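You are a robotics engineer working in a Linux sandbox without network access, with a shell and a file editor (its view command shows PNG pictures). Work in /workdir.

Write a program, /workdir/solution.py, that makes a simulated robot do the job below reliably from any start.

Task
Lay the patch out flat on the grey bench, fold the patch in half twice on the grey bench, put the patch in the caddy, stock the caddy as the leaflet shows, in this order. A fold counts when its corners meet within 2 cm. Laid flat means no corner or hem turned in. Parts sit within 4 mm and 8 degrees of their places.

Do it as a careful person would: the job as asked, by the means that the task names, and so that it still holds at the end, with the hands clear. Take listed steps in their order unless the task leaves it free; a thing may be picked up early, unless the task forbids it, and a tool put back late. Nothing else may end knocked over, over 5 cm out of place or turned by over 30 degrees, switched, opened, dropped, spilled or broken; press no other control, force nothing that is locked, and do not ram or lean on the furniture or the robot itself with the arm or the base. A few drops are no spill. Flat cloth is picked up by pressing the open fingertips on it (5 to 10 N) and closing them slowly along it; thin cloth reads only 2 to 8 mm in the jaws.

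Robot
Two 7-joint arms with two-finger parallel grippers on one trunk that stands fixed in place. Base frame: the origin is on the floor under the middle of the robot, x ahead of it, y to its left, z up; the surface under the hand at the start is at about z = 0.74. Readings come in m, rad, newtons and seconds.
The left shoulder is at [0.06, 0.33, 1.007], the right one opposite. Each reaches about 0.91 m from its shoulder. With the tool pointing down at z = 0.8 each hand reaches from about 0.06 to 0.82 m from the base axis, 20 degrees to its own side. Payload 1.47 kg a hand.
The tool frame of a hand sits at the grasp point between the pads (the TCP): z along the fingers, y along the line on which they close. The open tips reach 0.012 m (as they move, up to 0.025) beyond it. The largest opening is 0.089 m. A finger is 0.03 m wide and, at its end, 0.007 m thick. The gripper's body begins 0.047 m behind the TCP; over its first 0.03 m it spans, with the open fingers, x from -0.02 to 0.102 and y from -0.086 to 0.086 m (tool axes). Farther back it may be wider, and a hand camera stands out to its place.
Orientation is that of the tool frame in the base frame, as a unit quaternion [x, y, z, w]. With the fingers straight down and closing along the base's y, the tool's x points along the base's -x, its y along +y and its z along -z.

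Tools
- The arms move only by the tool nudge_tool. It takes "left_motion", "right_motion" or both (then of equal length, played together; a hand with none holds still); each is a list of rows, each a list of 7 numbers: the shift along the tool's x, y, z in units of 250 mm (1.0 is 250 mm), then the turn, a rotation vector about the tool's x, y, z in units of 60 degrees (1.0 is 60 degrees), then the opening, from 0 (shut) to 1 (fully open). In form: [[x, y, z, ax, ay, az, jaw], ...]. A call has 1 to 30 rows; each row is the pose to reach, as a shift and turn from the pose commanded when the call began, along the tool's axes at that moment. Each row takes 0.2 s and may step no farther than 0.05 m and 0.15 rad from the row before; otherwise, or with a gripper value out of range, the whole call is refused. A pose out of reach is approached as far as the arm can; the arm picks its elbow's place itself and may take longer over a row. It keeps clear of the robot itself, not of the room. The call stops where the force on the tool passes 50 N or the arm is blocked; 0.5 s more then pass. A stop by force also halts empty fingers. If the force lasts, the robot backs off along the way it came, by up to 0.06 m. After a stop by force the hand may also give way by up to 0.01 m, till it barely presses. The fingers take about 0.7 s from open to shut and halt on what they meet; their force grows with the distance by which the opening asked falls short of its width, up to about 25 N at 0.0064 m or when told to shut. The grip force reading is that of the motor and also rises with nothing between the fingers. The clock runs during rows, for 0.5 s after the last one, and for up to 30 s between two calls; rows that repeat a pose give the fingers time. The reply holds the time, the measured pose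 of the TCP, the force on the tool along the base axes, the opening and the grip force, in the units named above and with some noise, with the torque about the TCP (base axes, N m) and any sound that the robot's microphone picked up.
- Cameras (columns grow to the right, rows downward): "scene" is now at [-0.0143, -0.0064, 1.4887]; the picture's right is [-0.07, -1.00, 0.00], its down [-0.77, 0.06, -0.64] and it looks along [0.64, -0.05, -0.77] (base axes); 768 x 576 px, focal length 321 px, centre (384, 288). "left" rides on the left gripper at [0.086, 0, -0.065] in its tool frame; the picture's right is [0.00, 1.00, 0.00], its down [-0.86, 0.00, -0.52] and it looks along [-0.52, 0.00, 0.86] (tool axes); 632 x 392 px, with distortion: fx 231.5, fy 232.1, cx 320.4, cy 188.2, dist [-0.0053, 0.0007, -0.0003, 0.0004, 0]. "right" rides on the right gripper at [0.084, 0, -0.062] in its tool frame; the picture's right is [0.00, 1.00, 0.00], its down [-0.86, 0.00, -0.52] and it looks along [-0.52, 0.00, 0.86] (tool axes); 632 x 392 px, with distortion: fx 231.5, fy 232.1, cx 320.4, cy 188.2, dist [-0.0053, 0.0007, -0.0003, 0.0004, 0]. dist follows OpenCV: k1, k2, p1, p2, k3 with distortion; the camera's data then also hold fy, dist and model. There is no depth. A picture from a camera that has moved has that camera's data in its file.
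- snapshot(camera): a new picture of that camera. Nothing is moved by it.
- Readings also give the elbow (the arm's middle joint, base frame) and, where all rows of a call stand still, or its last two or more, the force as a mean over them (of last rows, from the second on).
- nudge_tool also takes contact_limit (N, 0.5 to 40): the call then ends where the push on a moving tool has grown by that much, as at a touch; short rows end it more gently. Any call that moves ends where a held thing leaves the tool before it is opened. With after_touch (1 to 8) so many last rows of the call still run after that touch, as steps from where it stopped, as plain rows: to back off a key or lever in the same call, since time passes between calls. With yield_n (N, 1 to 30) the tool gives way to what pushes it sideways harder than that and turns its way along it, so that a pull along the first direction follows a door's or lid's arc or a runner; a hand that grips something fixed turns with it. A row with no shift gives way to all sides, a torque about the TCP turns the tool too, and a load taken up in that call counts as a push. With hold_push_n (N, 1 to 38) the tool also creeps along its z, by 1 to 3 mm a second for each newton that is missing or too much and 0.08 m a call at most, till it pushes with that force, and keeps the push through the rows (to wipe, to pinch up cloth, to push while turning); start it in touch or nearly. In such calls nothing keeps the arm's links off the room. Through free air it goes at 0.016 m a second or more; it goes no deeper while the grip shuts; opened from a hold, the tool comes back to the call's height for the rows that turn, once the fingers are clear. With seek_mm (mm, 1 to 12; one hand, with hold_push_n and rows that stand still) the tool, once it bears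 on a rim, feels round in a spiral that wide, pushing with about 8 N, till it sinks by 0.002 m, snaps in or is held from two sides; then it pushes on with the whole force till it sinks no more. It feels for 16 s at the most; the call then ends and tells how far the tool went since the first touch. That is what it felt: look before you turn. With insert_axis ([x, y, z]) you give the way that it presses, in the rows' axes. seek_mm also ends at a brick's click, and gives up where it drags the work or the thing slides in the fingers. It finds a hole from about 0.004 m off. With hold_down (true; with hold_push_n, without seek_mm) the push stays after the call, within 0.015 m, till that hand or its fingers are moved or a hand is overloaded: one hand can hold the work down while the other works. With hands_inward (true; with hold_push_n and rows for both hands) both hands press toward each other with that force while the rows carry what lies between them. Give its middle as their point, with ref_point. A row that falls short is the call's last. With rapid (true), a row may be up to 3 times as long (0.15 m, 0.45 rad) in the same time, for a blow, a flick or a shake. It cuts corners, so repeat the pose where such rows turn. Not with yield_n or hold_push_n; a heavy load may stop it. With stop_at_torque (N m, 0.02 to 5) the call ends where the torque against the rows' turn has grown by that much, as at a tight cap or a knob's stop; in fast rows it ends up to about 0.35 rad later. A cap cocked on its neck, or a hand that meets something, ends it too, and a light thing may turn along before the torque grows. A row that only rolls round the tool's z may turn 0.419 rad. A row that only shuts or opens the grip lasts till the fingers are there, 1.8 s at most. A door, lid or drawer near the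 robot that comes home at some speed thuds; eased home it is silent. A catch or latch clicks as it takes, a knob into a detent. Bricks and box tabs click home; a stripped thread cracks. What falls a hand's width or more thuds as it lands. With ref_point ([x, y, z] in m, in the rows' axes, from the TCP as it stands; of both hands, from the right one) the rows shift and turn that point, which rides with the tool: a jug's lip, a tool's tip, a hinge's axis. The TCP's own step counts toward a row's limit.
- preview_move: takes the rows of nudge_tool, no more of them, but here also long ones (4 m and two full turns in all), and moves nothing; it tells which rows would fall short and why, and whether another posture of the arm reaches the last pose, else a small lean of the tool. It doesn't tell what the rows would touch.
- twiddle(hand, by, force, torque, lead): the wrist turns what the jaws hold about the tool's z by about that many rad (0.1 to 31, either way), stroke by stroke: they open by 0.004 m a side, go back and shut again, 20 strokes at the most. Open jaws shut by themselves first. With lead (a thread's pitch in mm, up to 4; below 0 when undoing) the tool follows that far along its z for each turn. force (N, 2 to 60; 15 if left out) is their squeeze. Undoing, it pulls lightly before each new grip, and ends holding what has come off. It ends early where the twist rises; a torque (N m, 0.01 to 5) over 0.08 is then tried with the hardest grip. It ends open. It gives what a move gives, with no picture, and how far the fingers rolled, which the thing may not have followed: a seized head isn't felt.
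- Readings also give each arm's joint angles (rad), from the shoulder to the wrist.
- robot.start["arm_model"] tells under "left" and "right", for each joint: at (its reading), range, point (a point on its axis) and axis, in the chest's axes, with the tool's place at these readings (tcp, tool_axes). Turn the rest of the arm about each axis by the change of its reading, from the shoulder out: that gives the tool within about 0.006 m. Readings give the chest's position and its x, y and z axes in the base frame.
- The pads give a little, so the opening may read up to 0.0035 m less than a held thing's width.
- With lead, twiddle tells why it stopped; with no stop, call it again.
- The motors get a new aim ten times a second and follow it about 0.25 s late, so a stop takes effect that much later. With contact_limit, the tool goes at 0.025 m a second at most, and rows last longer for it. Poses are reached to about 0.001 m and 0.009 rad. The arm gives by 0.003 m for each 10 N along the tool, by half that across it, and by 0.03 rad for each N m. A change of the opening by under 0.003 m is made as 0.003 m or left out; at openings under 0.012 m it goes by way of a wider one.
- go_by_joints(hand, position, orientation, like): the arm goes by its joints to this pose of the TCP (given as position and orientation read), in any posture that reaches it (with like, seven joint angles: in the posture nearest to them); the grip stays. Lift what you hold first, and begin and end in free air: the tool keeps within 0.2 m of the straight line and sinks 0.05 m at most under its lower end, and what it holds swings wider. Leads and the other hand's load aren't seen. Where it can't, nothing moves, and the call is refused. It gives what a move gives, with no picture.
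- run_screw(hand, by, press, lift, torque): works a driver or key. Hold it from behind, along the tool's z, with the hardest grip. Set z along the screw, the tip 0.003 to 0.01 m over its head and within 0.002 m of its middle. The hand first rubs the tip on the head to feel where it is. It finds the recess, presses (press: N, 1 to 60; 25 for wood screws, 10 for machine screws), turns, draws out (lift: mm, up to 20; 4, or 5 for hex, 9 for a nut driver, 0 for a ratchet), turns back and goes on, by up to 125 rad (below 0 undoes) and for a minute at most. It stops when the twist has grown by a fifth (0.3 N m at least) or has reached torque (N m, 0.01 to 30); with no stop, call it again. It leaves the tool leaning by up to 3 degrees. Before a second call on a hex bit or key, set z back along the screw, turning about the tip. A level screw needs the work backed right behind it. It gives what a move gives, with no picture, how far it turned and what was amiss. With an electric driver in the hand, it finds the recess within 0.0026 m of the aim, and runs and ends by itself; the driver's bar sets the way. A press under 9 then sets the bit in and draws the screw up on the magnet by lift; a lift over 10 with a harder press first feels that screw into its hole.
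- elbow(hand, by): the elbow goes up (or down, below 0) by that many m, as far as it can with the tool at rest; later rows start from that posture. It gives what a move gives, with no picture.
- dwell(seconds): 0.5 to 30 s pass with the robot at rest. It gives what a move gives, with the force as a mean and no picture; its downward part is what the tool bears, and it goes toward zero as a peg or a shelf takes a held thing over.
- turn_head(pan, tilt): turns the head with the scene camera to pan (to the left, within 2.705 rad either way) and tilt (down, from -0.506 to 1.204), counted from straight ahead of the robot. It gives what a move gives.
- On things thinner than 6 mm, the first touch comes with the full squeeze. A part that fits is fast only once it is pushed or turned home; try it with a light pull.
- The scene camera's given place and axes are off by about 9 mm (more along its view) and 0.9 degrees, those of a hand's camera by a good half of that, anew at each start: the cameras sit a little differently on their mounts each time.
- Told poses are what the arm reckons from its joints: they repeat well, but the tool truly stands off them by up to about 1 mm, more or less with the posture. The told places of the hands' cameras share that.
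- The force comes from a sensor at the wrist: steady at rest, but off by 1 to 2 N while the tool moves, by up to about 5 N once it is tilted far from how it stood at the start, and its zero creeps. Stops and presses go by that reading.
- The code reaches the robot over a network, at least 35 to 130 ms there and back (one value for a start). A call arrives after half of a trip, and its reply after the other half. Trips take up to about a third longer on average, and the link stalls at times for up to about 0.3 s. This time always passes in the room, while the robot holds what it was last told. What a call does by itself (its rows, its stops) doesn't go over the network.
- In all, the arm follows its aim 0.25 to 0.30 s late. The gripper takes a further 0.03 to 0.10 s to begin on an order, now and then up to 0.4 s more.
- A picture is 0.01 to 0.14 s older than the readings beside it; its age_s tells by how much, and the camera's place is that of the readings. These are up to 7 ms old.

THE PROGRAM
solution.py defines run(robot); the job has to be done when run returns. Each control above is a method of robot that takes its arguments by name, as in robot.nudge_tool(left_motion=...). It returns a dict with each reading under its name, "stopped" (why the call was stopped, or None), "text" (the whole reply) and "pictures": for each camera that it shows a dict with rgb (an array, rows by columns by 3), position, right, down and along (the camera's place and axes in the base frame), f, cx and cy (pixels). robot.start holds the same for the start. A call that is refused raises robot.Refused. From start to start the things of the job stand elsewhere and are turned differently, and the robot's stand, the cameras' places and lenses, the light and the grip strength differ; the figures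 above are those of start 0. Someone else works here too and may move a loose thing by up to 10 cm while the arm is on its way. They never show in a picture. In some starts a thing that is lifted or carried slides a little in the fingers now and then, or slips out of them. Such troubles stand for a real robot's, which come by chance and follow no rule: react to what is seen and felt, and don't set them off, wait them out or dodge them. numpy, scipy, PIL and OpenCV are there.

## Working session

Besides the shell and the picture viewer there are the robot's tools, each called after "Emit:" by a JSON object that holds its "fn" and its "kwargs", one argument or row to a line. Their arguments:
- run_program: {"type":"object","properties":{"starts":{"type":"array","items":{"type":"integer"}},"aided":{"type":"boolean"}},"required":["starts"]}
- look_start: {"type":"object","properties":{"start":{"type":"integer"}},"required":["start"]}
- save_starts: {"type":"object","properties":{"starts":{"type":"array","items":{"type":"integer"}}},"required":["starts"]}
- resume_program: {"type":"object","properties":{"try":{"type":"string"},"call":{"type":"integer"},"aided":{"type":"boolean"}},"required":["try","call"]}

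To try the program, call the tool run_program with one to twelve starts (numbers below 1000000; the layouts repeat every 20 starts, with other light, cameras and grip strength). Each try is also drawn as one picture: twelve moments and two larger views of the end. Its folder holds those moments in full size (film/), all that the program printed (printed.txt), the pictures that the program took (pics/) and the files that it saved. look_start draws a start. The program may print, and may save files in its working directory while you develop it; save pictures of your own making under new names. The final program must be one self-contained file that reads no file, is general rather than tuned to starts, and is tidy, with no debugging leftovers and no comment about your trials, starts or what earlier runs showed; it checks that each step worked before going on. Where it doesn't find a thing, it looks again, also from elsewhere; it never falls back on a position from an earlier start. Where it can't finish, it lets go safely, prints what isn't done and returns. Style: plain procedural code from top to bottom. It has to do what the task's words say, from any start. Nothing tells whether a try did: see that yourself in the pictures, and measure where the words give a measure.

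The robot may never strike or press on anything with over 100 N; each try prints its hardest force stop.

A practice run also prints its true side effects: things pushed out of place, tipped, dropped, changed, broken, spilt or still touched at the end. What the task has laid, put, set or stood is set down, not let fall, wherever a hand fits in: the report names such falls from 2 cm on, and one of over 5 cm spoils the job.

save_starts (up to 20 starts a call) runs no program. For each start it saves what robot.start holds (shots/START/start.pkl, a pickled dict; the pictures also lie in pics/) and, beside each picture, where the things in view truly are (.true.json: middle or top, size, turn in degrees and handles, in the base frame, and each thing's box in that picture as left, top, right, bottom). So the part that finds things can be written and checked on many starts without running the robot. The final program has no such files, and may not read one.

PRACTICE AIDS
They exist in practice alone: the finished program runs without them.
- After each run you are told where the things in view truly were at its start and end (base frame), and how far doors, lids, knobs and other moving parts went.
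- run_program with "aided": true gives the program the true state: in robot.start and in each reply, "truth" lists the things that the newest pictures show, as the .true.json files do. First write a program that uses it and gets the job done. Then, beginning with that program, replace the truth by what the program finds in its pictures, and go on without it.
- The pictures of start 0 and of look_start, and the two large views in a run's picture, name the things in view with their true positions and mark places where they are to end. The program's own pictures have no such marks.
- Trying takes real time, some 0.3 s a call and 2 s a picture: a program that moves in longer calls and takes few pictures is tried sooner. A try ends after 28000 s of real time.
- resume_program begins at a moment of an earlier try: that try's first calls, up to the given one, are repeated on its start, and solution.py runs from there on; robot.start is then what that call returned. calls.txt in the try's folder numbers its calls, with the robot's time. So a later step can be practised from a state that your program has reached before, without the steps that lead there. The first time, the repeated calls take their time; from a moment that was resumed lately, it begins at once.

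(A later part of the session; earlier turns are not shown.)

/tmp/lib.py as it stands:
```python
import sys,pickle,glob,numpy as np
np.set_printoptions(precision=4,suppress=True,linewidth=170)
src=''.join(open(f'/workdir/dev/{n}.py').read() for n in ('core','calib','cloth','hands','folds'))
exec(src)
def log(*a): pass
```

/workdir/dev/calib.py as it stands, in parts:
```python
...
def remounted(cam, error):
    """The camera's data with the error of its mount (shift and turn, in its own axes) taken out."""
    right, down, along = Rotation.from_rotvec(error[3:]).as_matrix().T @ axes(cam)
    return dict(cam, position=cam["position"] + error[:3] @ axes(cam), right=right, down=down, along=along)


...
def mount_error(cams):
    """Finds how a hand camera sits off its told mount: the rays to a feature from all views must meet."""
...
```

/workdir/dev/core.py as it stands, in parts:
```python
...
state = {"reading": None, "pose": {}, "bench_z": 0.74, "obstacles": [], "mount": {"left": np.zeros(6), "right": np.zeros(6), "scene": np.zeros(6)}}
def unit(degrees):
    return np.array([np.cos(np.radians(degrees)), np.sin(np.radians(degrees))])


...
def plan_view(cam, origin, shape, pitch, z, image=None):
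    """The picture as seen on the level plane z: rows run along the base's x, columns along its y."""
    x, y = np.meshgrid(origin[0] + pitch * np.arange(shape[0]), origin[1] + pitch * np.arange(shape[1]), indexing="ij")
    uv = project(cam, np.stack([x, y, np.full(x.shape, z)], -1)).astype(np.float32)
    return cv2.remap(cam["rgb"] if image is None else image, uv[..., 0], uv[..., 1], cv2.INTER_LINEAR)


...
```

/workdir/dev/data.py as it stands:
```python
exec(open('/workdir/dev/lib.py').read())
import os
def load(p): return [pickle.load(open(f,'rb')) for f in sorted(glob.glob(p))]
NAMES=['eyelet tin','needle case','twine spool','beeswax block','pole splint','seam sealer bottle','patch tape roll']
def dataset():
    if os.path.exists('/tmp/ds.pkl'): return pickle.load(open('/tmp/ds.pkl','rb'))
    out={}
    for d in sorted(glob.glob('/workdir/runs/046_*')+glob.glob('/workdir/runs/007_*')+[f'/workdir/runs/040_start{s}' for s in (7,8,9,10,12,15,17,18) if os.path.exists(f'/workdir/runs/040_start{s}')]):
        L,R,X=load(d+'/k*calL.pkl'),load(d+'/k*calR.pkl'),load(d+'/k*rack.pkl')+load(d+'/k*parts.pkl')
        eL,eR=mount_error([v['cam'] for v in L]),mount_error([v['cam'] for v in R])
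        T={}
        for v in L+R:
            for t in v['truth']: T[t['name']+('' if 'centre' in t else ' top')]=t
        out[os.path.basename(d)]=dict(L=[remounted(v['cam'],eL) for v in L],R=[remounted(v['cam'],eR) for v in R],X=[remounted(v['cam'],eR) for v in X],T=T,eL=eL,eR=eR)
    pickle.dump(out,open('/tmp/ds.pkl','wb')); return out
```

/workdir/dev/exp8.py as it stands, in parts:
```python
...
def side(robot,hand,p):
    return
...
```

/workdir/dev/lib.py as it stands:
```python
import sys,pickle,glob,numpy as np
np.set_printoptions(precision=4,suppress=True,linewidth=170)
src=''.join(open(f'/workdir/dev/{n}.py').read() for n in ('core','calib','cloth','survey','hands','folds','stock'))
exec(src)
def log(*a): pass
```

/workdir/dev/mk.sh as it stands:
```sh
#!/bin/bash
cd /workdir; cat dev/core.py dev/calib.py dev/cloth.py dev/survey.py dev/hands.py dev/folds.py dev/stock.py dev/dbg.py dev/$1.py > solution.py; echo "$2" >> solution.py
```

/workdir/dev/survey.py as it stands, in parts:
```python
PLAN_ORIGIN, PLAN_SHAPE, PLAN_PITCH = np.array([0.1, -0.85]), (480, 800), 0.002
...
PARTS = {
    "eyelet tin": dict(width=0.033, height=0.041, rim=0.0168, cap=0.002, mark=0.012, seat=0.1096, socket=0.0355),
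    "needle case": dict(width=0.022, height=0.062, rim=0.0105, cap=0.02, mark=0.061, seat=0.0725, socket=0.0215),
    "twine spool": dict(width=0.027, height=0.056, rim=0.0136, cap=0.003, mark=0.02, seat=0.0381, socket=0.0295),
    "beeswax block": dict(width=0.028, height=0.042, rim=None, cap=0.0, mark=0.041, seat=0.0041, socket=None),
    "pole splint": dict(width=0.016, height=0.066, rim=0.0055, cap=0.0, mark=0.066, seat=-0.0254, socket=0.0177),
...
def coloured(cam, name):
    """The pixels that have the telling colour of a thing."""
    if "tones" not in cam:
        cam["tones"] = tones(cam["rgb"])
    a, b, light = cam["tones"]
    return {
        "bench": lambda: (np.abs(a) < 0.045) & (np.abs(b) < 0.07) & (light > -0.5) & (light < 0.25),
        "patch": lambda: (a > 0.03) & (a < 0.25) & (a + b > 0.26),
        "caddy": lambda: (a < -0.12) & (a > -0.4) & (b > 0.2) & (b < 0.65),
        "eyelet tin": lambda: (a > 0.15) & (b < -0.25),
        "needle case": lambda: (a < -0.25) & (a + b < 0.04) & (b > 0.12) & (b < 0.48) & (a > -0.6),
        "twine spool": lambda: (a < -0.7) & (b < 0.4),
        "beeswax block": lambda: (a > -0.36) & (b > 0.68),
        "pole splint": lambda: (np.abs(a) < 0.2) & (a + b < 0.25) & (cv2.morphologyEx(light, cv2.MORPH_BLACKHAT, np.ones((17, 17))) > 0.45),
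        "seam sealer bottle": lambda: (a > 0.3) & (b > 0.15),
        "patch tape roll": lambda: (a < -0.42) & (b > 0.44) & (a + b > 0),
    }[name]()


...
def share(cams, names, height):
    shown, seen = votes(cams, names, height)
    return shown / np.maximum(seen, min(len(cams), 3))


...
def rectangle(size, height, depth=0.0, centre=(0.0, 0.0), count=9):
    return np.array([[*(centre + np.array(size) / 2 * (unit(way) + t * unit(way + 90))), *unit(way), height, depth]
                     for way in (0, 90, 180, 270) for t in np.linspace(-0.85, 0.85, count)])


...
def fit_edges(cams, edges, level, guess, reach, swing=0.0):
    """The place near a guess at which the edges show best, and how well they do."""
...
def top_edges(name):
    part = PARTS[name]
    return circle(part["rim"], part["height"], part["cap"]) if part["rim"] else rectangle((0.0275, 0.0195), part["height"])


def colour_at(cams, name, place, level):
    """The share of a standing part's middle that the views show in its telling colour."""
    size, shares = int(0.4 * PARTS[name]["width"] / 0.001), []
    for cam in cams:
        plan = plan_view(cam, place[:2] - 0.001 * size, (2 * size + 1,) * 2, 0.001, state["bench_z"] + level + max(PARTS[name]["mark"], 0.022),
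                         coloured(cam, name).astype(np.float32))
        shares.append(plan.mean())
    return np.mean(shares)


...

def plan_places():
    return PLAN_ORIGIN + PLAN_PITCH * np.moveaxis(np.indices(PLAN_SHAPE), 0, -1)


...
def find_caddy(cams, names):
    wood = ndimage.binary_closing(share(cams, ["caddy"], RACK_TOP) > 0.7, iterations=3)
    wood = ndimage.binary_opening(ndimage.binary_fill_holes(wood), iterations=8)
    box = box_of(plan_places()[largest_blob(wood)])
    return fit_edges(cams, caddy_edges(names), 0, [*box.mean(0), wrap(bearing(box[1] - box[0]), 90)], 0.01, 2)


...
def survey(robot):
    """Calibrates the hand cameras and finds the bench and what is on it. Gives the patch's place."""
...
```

View /tmp/m.png

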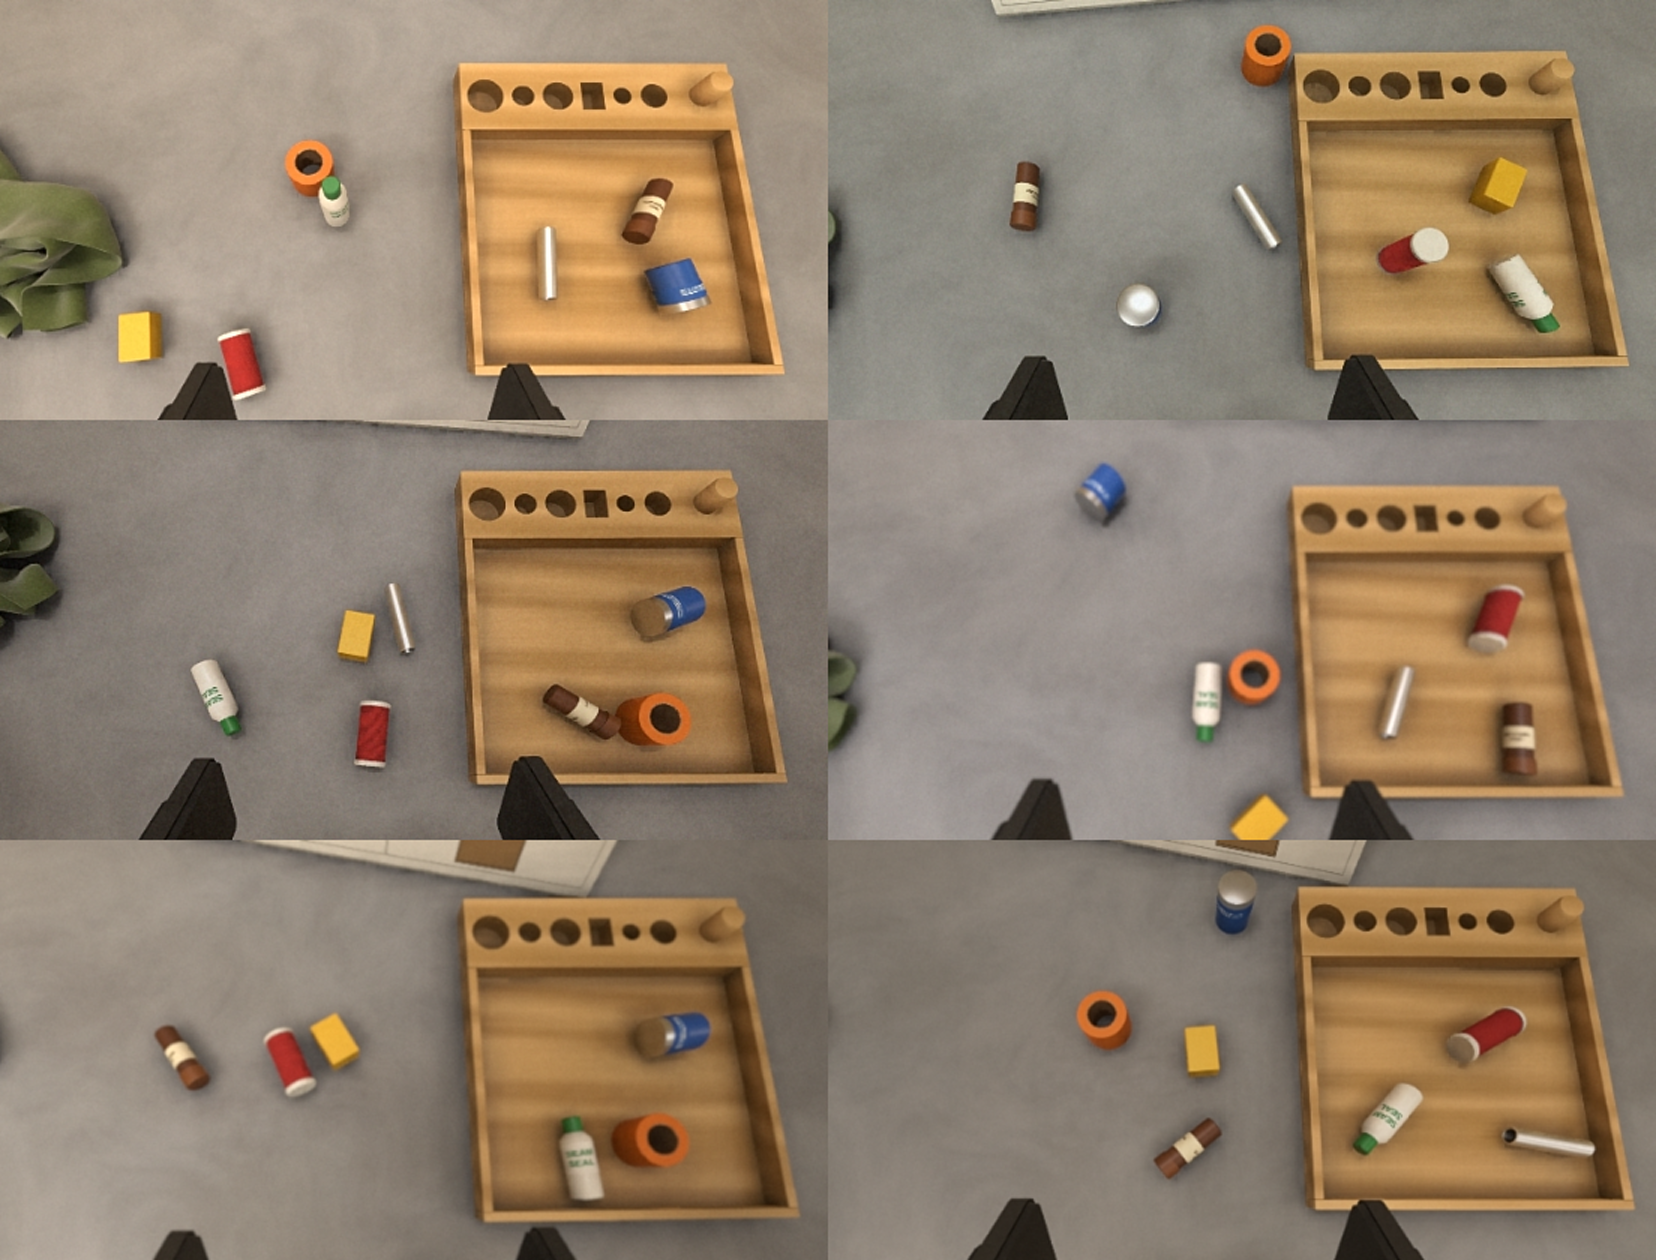

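```bash
cd /workdir; python3 - <<'E'
s=open('dev/survey.py').read()
a=s.index('def colour_at('); b=s.index('def plan_places')
s=s[:a]+'''def mean_round(cams, images, xy, height, reach):
    """The mean of one image for each view, round a point."""
    return np.mean([plan_view(cam, xy - reach, (9, 9), reach / 4, state["bench_z"] + height, image.astype(np.float32))
                    for cam, image in zip(cams, images)])


def standing_on(cams, name, free, level):
    """The places on a level where a part may stand, each with how well its colour and its edges show."""
    part, found = PARTS[name], []
    shown = ndimage.gaussian_filter(share(cams, [name], level + part["mark"]), 0.25 * part["width"] / PLAN_PITCH) * free
    peaks = np.argwhere((shown == ndimage.maximum_filter(shown, 15)) & (shown > 0.06))
    for cell in sorted(peaks, key=lambda cell: -shown[tuple(cell)])[:12]:
        guess, reach = [*(PLAN_ORIGIN + PLAN_PITCH * cell), 0], 0.3 * (part["width"] + part["height"] - part["mark"])
        place, clear = fit_edges(cams, top_edges(name), level, guess, reach, 0 if part["rim"] else 80)
        found.append(dict(place=place, level=level, lying=False, across=part["width"], edges=top_edges(name), shown=shown[tuple(cell)], clear=clear))
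    return found


def lying_on(cams, name, free, level):
    """The same for a part that lies on its side. Its turn is the bearing from its foot to its top."""
    part, found = PARTS[name], []
    grid = PLAN_PITCH * np.moveaxis(np.indices((41, 41)) - 20, 0, -1)
    for across, top in [(part["width"], part["width"] / 2)] if part["rim"] else [(0.028, 0.02), (0.02, 0.028)]:
        colours = {"pole splint": ["bright"], "seam sealer bottle": ["bright", name]}.get(name, [name])
        shown = share(cams, colours, level + top + 0.004)
        bars = [(np.abs(grid @ unit(turn)) < part["height"] / 2) & (np.abs(grid @ unit(turn + 90)) < across / 2) for turn in range(0, 180, 15)]
        shown = np.array([cv2.filter2D(shown, -1, bar / bar.sum()) * free for bar in bars])
        k, *cell = np.unravel_index(np.argmax(shown), shown.shape)
        edges = rectangle((part["height"], across), top)
        place, clear = fit_edges(cams, edges, level, [*(PLAN_ORIGIN + PLAN_PITCH * np.array(cell)), 15 * k], 0.008, 15)
        ends = [mean_round(cams, [cam["tones"][2] for cam in cams], place[:2] + way * (0.8 * part["height"] / 2) * unit(place[2]), level + 1.4 * top, 0.003)
                for way in (1, -1)]
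        place[2] += 180 * ((ends[0] < ends[1]) != (name == "seam sealer bottle"))
        found.append(dict(place=place, level=level, lying=True, across=across, edges=edges, shown=shown.max(), clear=clear, ends=ends))
    return found


'''+s[b:]
s=s.replace('''        "patch": lambda''','''        "bright": lambda: (np.abs(a) < 0.1) & (np.abs(b) < 0.15) & (cv2.morphologyEx(light, cv2.MORPH_TOPHAT, np.ones((27, 27))) > 0.2),
        "patch": lambda''')
open('dev/survey.py','w').write(s)
E
cat > /tmp/t.py <<'E'
exec(open('/workdir/dev/data.py').read())
import time
cases=[(f'/workdir/runs/050_start{s}','lost') for s in (120,122,125,129,131,136)]+[(f'/workdir/runs/049_start{s}','calR') for s in (100,103,110)]
for d,lab in cases:
    L=load(d+f'/k*{lab}.pkl'); T={}
    for v in L+load(d+'/k*near.pkl'):
        for t in v['truth']:
            if 'centre' in t: T[t['name']]=t
            elif t['name']=='grey bench': state['front']=t['top'][0]-.355; state['left']=t['top'][1]+.62
    cams=[v['cam'] for v in L]
    if lab=='calR': e=mount_error(cams); cams=[remounted(c,e) for c in cams]
    state['caddy'],cl=find_caddy(cams,NAMES)
    cells=plan_places(); ahead, aside = np.moveaxis(cells - [state["front"], 0], -1, 0)
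    along, across = ((cells - state["caddy"][:2]) @ unit(state["caddy"][2] + way) for way in (0, 90))
    free = (ahead > 0) & (ahead < 0.52) & (aside < state["left"]) & (aside > state["left"] - 1.24)
    ins=(np.abs(along) < 0.152) & (np.abs(across) < 0.135)
    print(d[-12:],'caddy',np.round(1000*(state['caddy'][:2]-T['caddy']['centre'][:2]),1),round(cl,2))
    for n in NAMES:
        t0=time.time(); F=[]
        for lev in (0,.006,.012):
            fr=free&(ins if lev else ~ins); F+=standing_on(cams,n,fr,lev)+lying_on(cams,n,fr,lev)
        F.sort(key=lambda f:-f['shown']*f['clear']**2)
        print('  %-6s tilt %3d z%.3f'%(n[:6],T[n]['tilt'],T[n]['foot_top_z'][0]),*['| %s L%2d e%3.0f s%.2f c%.2f'%('LY' if f['lying'] else 'st',1000*f['level'],1000*np.linalg.norm(f['place'][:2]-T[n]['centre'][:2]),f['shown'],f['clear']) for f in F[:3]],'t%.0f d%.2f'%(F[0]['place'][2],np.diff(F[0]['ends'])[0]) if F[0]['lying'] else '')
E
python3 /tmp/t.py
```

```text
050_start120 caddy [0.2 0.5] 0.73
  eyelet tilt  90 z0.743 | LY L12 e  3 s0.79 c0.55 | st L 6 e 14 s0.90 c0.50 | LY L 6 e  2 s0.80 c0.52 t281 d0.31
  needle tilt  89 z0.743 | LY L12 e  2 s0.33 c0.57 | LY L 6 e  3 s0.35 c0.53 | st L 0 e317 s0.26 c0.54 t150 d-0.05
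  twine  tilt  90 z0.735 | LY L 0 e  2 s0.78 c0.62 | st L 0 e 25 s0.95 c0.37 | LY L 6 e335 s0.00 c0.31 t18 d-0.47
  beeswa tilt  90 z0.740 | LY L 0 e  1 s0.87 c0.73 | LY L 0 e  7 s0.87 c0.55 | st L 0 e 16 s0.92 c0.36 t7 d-0.01
  pole s tilt  90 z0.745 | LY L 6 e  1 s0.63 c0.51 | LY L12 e  3 s0.61 c0.52 | LY L 0 e398 s0.68 c0.38 t176 d0.01
  seam s tilt   0 z0.740 | st L 0 e  1 s0.49 c0.71 | LY L 0 e297 s0.66 c0.42 | LY L 6 e195 s0.38 c0.43 
  patch  tilt 180 z0.740 | st L 0 e  0 s0.38 c0.81 | LY L 0 e  1 s0.43 c0.53 | st L 6 e305 s0.20 c0.47 
050_start122 caddy [0.3 1.3] 0.73
  eyelet tilt   0 z0.740 | st L 0 e  1 s0.16 c0.70 | LY L 0 e  5 s0.08 c0.39 | LY L 6 e152 s0.00 c0.24 
  needle tilt  89 z0.737 | LY L 0 e  2 s0.57 c0.59 | st L 0 e274 s0.33 c0.55 | st L 0 e 36 s0.50 c0.38 t177 d0.14
  twine  tilt   0 z0.746 | st L 6 e  1 s0.56 c0.80 | st L12 e  3 s0.56 c0.73 | LY L 6 e 13 s0.29 c0.38 
  beeswa tilt  90 z0.746 | LY L 6 e  2 s0.98 c0.68 | LY L12 e  6 s0.92 c0.58 | LY L 6 e 11 s0.97 c0.46 t152 d-0.15
  pole s tilt  90 z0.737 | LY L12 e247 s0.83 c0.56 | LY L 6 e249 s0.84 c0.50 | st L 0 e312 s0.36 c0.70 t23 d-0.47
  seam s tilt  90 z0.743 | LY L12 e  3 s0.80 c0.61 | LY L 6 e  2 s0.83 c0.58 | LY L 0 e514 s0.66 c0.48 t203 d-0.48
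  patch  tilt 180 z0.740 | st L 0 e  2 s0.65 c0.77 | LY L 0 e 17 s0.73 c0.50 | LY L 6 e 32 s0.32 c0.43 
050_start125 caddy [2.1 2. ] 0.75
  eyelet tilt  90 z0.742 | st L 6 e  4 s0.78 c0.54 | LY L 6 e 16 s0.66 c0.56 | LY L12 e 10 s0.64 c0.56 
  needle tilt  89 z0.742 | st L 0 e428 s0.44 c0.53 | LY L 6 e  2 s0.40 c0.51 | LY L12 e  2 s0.38 c0.51 
  twine  tilt  90 z0.735 | LY L 0 e  2 s0.78 c0.69 | st L 0 e 22 s0.92 c0.33 | LY L 6 e117 s0.00 c0.32 t-5 d-0.78
  beeswa tilt  90 z0.740 | LY L 0 e  1 s0.61 c0.78 | LY L 0 e  4 s0.63 c0.56 | st L 0 e 11 s0.62 c0.38 t170 d0.07
  pole s tilt  90 z0.738 | LY L 0 e192 s0.79 c0.54 | st L 0 e279 s0.35 c0.73 | st L 0 e307 s0.31 c0.68 t209 d0.41
  seam s tilt  90 z0.737 | LY L 0 e  2 s0.81 c0.61 | st L 0 e 38 s0.21 c0.39 | LY L 6 e329 s0.12 c0.45 t211 d-0.55
  patch  tilt 180 z0.746 | st L 6 e  4 s0.71 c0.79 | st L12 e  7 s0.68 c0.71 | LY L 6 e  4 s0.77 c0.48 
050_start129 caddy [0.1 0.2] 0.68
  eyelet tilt  90 z0.739 | st L 0 e 13 s0.91 c0.49 | LY L 0 e  5 s0.87 c0.50 | LY L 6 e273 s0.00 c0.35 
  needle tilt  89 z0.741 | LY L12 e  2 s0.43 c0.51 | LY L 6 e  2 s0.45 c0.46 | st L 0 e247 s0.32 c0.48 t174 d0.12
  twine  tilt  90 z0.742 | LY L 6 e  8 s0.75 c0.54 | LY L12 e  5 s0.71 c0.56 | st L 6 e  7 s0.95 c0.33 t333 d0.77
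  beeswa tilt  90 z0.740 | LY L 0 e  1 s0.90 c0.70 | LY L 0 e  5 s0.88 c0.52 | st L 0 e  8 s0.85 c0.36 t313 d0.08
  pole s tilt  90 z0.743 | LY L 0 e176 s0.86 c0.50 | LY L 6 e  1 s0.67 c0.54 | LY L12 e  2 s0.63 c0.55 t178 d0.57
  seam s tilt  90 z0.740 | LY L 0 e  1 s0.85 c0.58 | LY L 6 e167 s0.42 c0.47 | LY L12 e165 s0.41 c0.44 t179 d-0.63
  patch  tilt 180 z0.740 | st L 0 e  1 s0.35 c0.75 | LY L 0 e 11 s0.48 c0.55 | st L 6 e235 s0.09 c0.39 
050_start131 caddy [-0.4  2. ] 0.66
  eyelet tilt  90 z0.744 | st L 6 e  6 s0.76 c0.48 | LY L12 e  6 s0.59 c0.52 | LY L 6 e 14 s0.60 c0.52 
  needle tilt  89 z0.735 | LY L 0 e  2 s0.51 c0.56 | st L 0 e291 s0.31 c0.49 | st L 0 e 36 s0.49 c0.37 t214 d0.19
  twine  tilt  90 z0.735 | LY L 0 e  2 s0.70 c0.62 | st L 0 e 15 s0.92 c0.35 | LY L12 e180 s0.00 c0.26 t204 d1.07
  beeswa tilt  90 z0.740 | LY L 0 e  1 s0.84 c0.73 | LY L 0 e  4 s0.87 c0.51 | st L 0 e  4 s0.83 c0.34 t211 d0.13
  pole s tilt  90 z0.000 | LY L12 e610 s0.82 c0.63 | LY L 6 e609 s0.83 c0.60 | LY L 0 e929 s0.90 c0.48 t7 d-0.85
  seam s tilt  90 z0.742 | LY L 6 e  2 s0.79 c0.61 | LY L12 e  3 s0.76 c0.61 | LY L 0 e426 s0.74 c0.48 t9 d0.59
  patch  tilt 180 z0.746 | st L 6 e  2 s0.73 c0.77 | st L12 e  6 s0.70 c0.66 | LY L 6 e  3 s0.80 c0.47 
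050_start136 caddy [0.6 0.8] 0.72
  eyelet tilt   0 z0.740 | st L 0 e  1 s0.52 c0.58 | LY L 0 e  7 s0.29 c0.41 | LY L 6 e119 s0.00 c0.46 
  needle tilt  89 z0.739 | LY L 0 e  1 s0.53 c0.57 | st L 0 e380 s0.31 c0.53 | st L 0 e  2 s0.41 c0.38 t129 d-0.05
  twine  tilt  90 z0.741 | LY L 6 e 10 s0.73 c0.62 | LY L12 e  5 s0.69 c0.62 | st L12 e  3 s0.91 c0.32 t300 d0.77
  beeswa tilt  90 z0.740 | LY L 0 e  0 s0.75 c0.73 | LY L 0 e  3 s0.79 c0.51 | st L 0 e 14 s0.76 c0.31 t185 d0.10
  pole s tilt  90 z0.744 | LY L12 e135 s0.75 c0.53 | LY L 6 e133 s0.76 c0.51 | LY L 0 e394 s0.84 c0.44 t135 d-0.44
  seam s tilt  90 z0.743 | LY L12 e  2 s0.72 c0.59 | LY L 6 e  2 s0.75 c0.56 | LY L 0 e242 s0.60 c0.35 t136 d0.55
  patch  tilt 180 z0.740 | st L 0 e  0 s0.51 c0.80 | LY L 0 e  5 s0.59 c0.51 | LY L 6 e255 s0.00 c0.13 
049_start100 caddy [-0.2 -0.2] 0.7
  eyelet tilt   0 z0.740 | st L 0 e  2 s0.07 c0.66 | LY L 0 e  6 s0.04 c0.40 | LY L12 e 39 s0.00 c0.29 
  needle tilt   0 z0.740 | st L 0 e  0 s0.88 c0.68 | LY L 0 e 17 s0.42 c0.40 | st L 0 e131 s0.16 c0.52 
  twine  tilt   0 z0.740 | st L 0 e  0 s0.65 c0.80 | LY L 0 e  2 s0.28 c0.29 | LY L12 e337 s0.00 c0.32 
  beeswa tilt   0 z0.740 | st L 0 e  1 s0.90 c0.69 | LY L 0 e  2 s0.82 c0.47 | LY L 0 e  3 s0.87 c0.43 
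  pole s tilt   0 z0.740 | st L 0 e  1 s0.56 c0.80 | LY L 0 e442 s0.67 c0.46 | st L 6 e276 s0.21 c0.42 
  seam s tilt   0 z0.740 | st L 0 e  0 s0.48 c0.69 | LY L 0 e297 s0.64 c0.43 | LY L 6 e117 s0.09 c0.31 
  patch  tilt   0 z0.740 | st L 0 e  1 s0.63 c0.78 | LY L 0 e  1 s0.69 c0.53 | LY L 6 e263 s0.00 c0.42 
049_start103 caddy [-0.6 -1.3] 0.73
  eyelet tilt   0 z0.740 | st L 0 e  2 s0.37 c0.58 | LY L 0 e  7 s0.19 c0.40 | LY L12 e 30 s0.01 c0.36 
  needle tilt   0 z0.740 | st L 0 e  1 s0.85 c0.67 | st L 0 e 73 s0.27 c0.51 | st L 0 e244 s0.20 c0.58 
  twine  tilt   0 z0.740 | st L 0 e  2 s0.57 c0.81 | LY L 0 e 18 s0.23 c0.31 | LY L12 e 29 s0.10 c0.36 
  beeswa tilt   0 z0.740 | st L 0 e  1 s0.86 c0.72 | LY L 0 e  7 s0.69 c0.41 | LY L 0 e  8 s0.65 c0.34 
  pole s tilt   0 z0.740 | st L 0 e  1 s0.63 c0.85 | LY L 0 e414 s0.88 c0.43 | st L 0 e399 s0.29 c0.72 
  seam s tilt   0 z0.740 | st L 0 e  2 s0.61 c0.77 | LY L 0 e369 s0.66 c0.34 | LY L12 e368 s0.27 c0.39 
  patch  tilt   0 z0.740 | st L 0 e  1 s0.36 c0.81 | LY L 0 e  4 s0.49 c0.53 | LY L 6 e123 s0.00 c0.25 
049_start110 caddy [-0.3  0.3] 0.75
  eyelet tilt   0 z0.740 | st L 0 e  1 s0.45 c0.58 | LY L 0 e  6 s0.24 c0.47 | LY L 6 e244 s0.00 c0.41 
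  needle tilt   0 z0.740 | st L 0 e  2 s0.84 c0.56 | st L 0 e392 s0.22 c0.52 | st L 0 e219 s0.14 c0.55 
  twine  tilt   0 z0.740 | st L 0 e  1 s0.43 c0.84 | LY L 0 e  3 s0.18 c0.28 | LY L 6 e248 s0.00 c0.26 
  beeswa tilt   0 z0.740 | st L 0 e  1 s0.75 c0.76 | LY L 0 e  2 s0.67 c0.49 | LY L 0 e  1 s0.58 c0.45 
  pole s tilt   0 z0.740 | st L 0 e  0 s0.65 c0.88 | st L 0 e323 s0.32 c0.74 | LY L 0 e289 s0.67 c0.44 
  seam s tilt   0 z0.740 | st L 0 e  1 s0.56 c0.77 | LY L 0 e 25 s0.63 c0.36 | LY L 6 e108 s0.27 c0.24 
  patch  tilt   0 z0.740 | st L 0 e  1 s0.58 c0.85 | LY L 0 e  8 s0.63 c0.56 | LY L 6 e419 s0.01 c0.57 
```

```bash
cd /workdir/dev; wc -l *.py; cat mk.sh; cat core.py
```

```text
    47 base0.py
    74 calib.py
   118 cloth.py
   246 cloth_old.py
   179 core.py
    16 corners.py
    15 data.py
    54 dbg.py
    79 exp1.py
    21 exp10.py
    23 exp11.py
    37 exp12.py
    30 exp13.py
    33 exp14.py
    37 exp15.py
    39 exp16.py
    11 exp17.py
    37 exp18.py
    18 exp19.py
    26 exp2.py
    24 exp20.py
    12 exp21.py
    15 exp22.py
    25 exp23.py
    42 exp24.py
    13 exp25.py
     6 exp26.py
    23 exp27.py
    21 exp3.py
    19 exp4.py
    26 exp5.py
    33 exp6.py
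    35 exp7.py
    31 exp8.py
    34 exp9.py
   173 folds.py
   128 folds_038.py
   131 folds_039.py
   124 folds_040.py
   139 folds_041.py
   131 folds_042.py
   180 folds_046.py
   317 hands.py
   369 hands_030.py
    20 ik.py
    18 kin.py
    24 km.py
     7 last.py
     5 lib.py
    15 mont.py
    22 rack.py
     9 seq.py
   149 stock.py
   225 survey.py
   175 survey_0.py
    25 t_cal.py
     5 t_edge.py
    13 wipe_old.py
  3903 total
#!/bin/bash
cd /workdir; cat dev/core.py dev/calib.py dev/cloth.py dev/survey.py dev/hands.py dev/folds.py dev/stock.py dev/dbg.py dev/$1.py > solution.py; echo "$2" >> solution.py
import numpy as np
import cv2
from scipy import ndimage, optimize, sparse
from scipy.spatial.transform import Rotation

SHOULDER = {"left": np.array([0.06, 0.33]), "right": np.array([0.06, -0.33])}
JAW_MAX = 0.0887
SHOULDER_Z = 1.007
state = {"reading": None, "pose": {}, "bench_z": 0.74, "obstacles": [], "mount": {"left": np.zeros(6), "right": np.zeros(6), "scene": np.zeros(6)}}


def unit(degrees):
    return np.array([np.cos(np.radians(degrees)), np.sin(np.radians(degrees))])


def bearing(v):
    return np.degrees(np.arctan2(v[1], v[0]))


def wrap(degrees, period=360.0):
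    return (degrees + period / 2) % period - period / 2


def pose(xy, z, heading, jaw, lean=(0.0, 0.0)):
    """A hand's pose: TCP, heading of the camera side, lean of the fingers (degrees), opening (m)."""
    return np.array([xy[0], xy[1], z, heading, lean[0], lean[1], jaw], float)


def rotation(p):
    tip = Rotation.from_rotvec([p[5], -p[4], 0.0], degrees=True)
    return tip * Rotation.from_euler("xz", [180.0, p[3]], degrees=True)


def azimuth(hand, xy):
    return bearing(np.asarray(xy[:2]) - SHOULDER[hand])


def measured(hand):
    """The pose that the hand reads, with the opening that it was last told."""
    reading, told = state["reading"], state["pose"][hand]
    turn = Rotation.from_quat(reading[hand + "_orientation"])
    z = turn.apply([0, 0, 1.0])
    lean = np.degrees(np.arccos(np.clip(-z[2], -1, 1))) * z[:2] / max(np.hypot(z[0], z[1]), 1e-9)
    x = (Rotation.from_rotvec([-lean[1], lean[0], 0.0], degrees=True) * turn).apply([1.0, 0, 0])
    return np.array([*reading[hand + "_position"], told[3] + wrap(bearing(x) - told[3]), *lean, told[6]])


def changed(p, **new):
    q = p.copy()
    places = {"xy": slice(0, 2), "z": 2, "heading": 3, "lean": slice(4, 6), "jaw": 6}
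    for name, value in new.items():
        q[places[name]] = value
    return q


def rows_for(hand, poses):
    here = measured(hand)
    back = rotation(here).inv()
    return [[*(back.apply(p[:3] - here[:3]) / 0.25), *((back * rotation(p)).as_rotvec(degrees=True) / 60),
             float(np.clip(p[6] / JAW_MAX, 0, 1))] for p in poses]


def move(robot, paths, step=0.045, turn=0.135, **options):
    """Takes one hand or both through their lists of poses. True if they got there."""
    paths = {hand: [measured(hand)] + list(path) for hand, path in paths.items()}
    fine = {hand: [] for hand in paths}
    for k in range(1, len(next(iter(paths.values())))):
        count = 1
        for path in paths.values():
            d = path[k] - path[k - 1]
            angle = np.radians(np.hypot(d[4], d[5]) + abs(d[3]))
            count = max(count, int(np.ceil(max(np.linalg.norm(d[:3]) / step, angle / turn))))
        for hand, path in paths.items():
            fine[hand] += [path[k - 1] + (path[k] - path[k - 1]) * (i + 1) / count for i in range(count)]
    total = len(next(iter(fine.values())))
    for first in range(0, total, 30):
        rows = {hand + "_motion": rows_for(hand, poses[first:first + 30]) for hand, poses in fine.items()}
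        state["reading"] = robot.nudge_tool(**rows, **options)
        for hand, poses in fine.items():
            state["pose"][hand] = poses[first:first + 30][-1]
        trace(paths)
        if state["reading"]["stopped"] or "out of reach" in state["reading"]["text"]:
            return False
    return True


def tips_beyond_tcp(jaw):
    return np.sqrt(0.0547 ** 2 - (jaw / 2 - 0.0085) ** 2) - 0.0295


def easy_joints(hand, p):
    """Joint angles near to those that hold a pose with the elbow up and the wrist's turn in mid range."""
    sign, az = -1 if hand == "left" else 1, azimuth(hand, p)
    return [sign * float(np.radians(az)), -0.1, 0.0, 1.95, 0.0, 1.3, -sign * float(np.radians(p[3] - az))]


def settle_posture(robot, hand, p):
    """Goes by the joints to a pose, in the easy posture."""
    try:
        state["reading"] = robot.go_by_joints(hand=hand, position=p[:3].tolist(), orientation=rotation(p).as_quat().tolist(),
                                              like=easy_joints(hand, p))
        state["pose"][hand] = changed(p, jaw=state["pose"][hand][6])
        trace([hand])
    except robot.Refused:
        log('REFUSED', hand)  #D
        move(robot, {hand: [p]})


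def tidy_posture(robot, hand):
    """Brings the elbow back up where it has swung far to a side."""
    p, joints = state["pose"][hand], state["reading"][hand + "_joint angles"]
    if abs(joints[0] - easy_joints(hand, p)[0]) > 0.6 or abs(joints[2]) > 0.6:
        settle_posture(robot, hand, p)


def project(cam, points):
    d = np.asarray(points, float) - cam["position"]
    depth = np.maximum(d @ cam["along"], 1e-3)
    x, y = d @ cam["right"] / depth, d @ cam["down"] / depth
    if "dist" in cam:
        k1, k2, p1, p2, _ = cam["dist"]
        r2 = np.minimum(x * x + y * y, 4.0)
        gain = 1 + k1 * r2 + k2 * r2 * r2
        x, y = (x * gain + 2 * p1 * x * y + p2 * (r2 + 2 * x * x), y * gain + 2 * p2 * x * y + p1 * (r2 + 2 * y * y))
    return np.stack([cam["cx"] + cam["f"] * x, cam["cy"] + cam.get("fy", cam["f"]) * y], -1)


def plan_view(cam, origin, shape, pitch, z, image=None):
    """The picture as seen on the level plane z: rows run along the base's x, columns along its y."""
    x, y = np.meshgrid(origin[0] + pitch * np.arange(shape[0]), origin[1] + pitch * np.arange(shape[1]), indexing="ij")
    uv = project(cam, np.stack([x, y, np.full(x.shape, z)], -1)).astype(np.float32)
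    return cv2.remap(cam["rgb"] if image is None else image, uv[..., 0], uv[..., 1], cv2.INTER_LINEAR)


def snapshot(robot, camera):
    reply = robot.snapshot(camera=camera)
    state["truth"] = reply.get("truth")
    return remounted(reply["pictures"][camera], state["mount"][camera])


def wrist_span(hand, p):
    """How far the wrist stands from the shoulder at this pose."""
    z = rotation(p).apply([0, 0, 1.0])
    v = p[:3] - 0.247 * z - [*SHOULDER[hand], SHOULDER_Z]
    return np.hypot(v @ z, np.linalg.norm(np.cross(v, z)) - 0.076)


def brushes_parts(p):
    """Whether the gripper's body would touch the top of a part that stands on the bench."""
    for place, radius, top in state["obstacles"]:
        x, y, z = rotation(p).inv().apply([*place, state["bench_z"] + top] - p[:3])
        if -0.03 - radius < x < 0.11 + radius and abs(y) < 0.09 + radius and z < -0.04:
            return True
    return False


def tips_at(hand, xy, height, heading, jaw, lean=(0.0, 0.0), level=False):
    """The pose with the fingertips over xy, so high above the bench. The hand leans as far as its reach and the parts
    ask; with level, only in the way that keeps both tips equally high."""
    out, best = unit(heading if level else azimuth(hand, xy)), None
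    most = 16 if height < 0.1 else 36
    for extra in sorted(range(-60, 62, 2), key=abs):
        p = pose(xy, state["bench_z"] + height, heading, jaw, np.asarray(lean) + extra * out)
        x, y, z = rotation(p).as_matrix().T
        p[:3] -= tips_beyond_tcp(jaw) * z
        p[2] += 0.015 * abs(x[2]) + (jaw / 2 + 0.007) * abs(y[2])
        cramped = 0.27 - np.linalg.norm((p[:3] - 0.247 * z)[:2] - SHOULDER[hand])
        fault = 10 * max(wrist_span(hand, p) - 0.632, 0) + max(cramped, 0) + 0.05 * brushes_parts(p) + (-x[2] > np.sin(np.radians(most)))
        if best is None or fault < best[0] - 0.002:
            best = fault, p
        if fault == 0:
            break
    return best[1]


def look(robot, hand, p):
    """Takes the hand to a pose, lets it come to rest and takes a picture."""
    move(robot, {hand: [p, p, p]})
    return snapshot(robot, hand)
```

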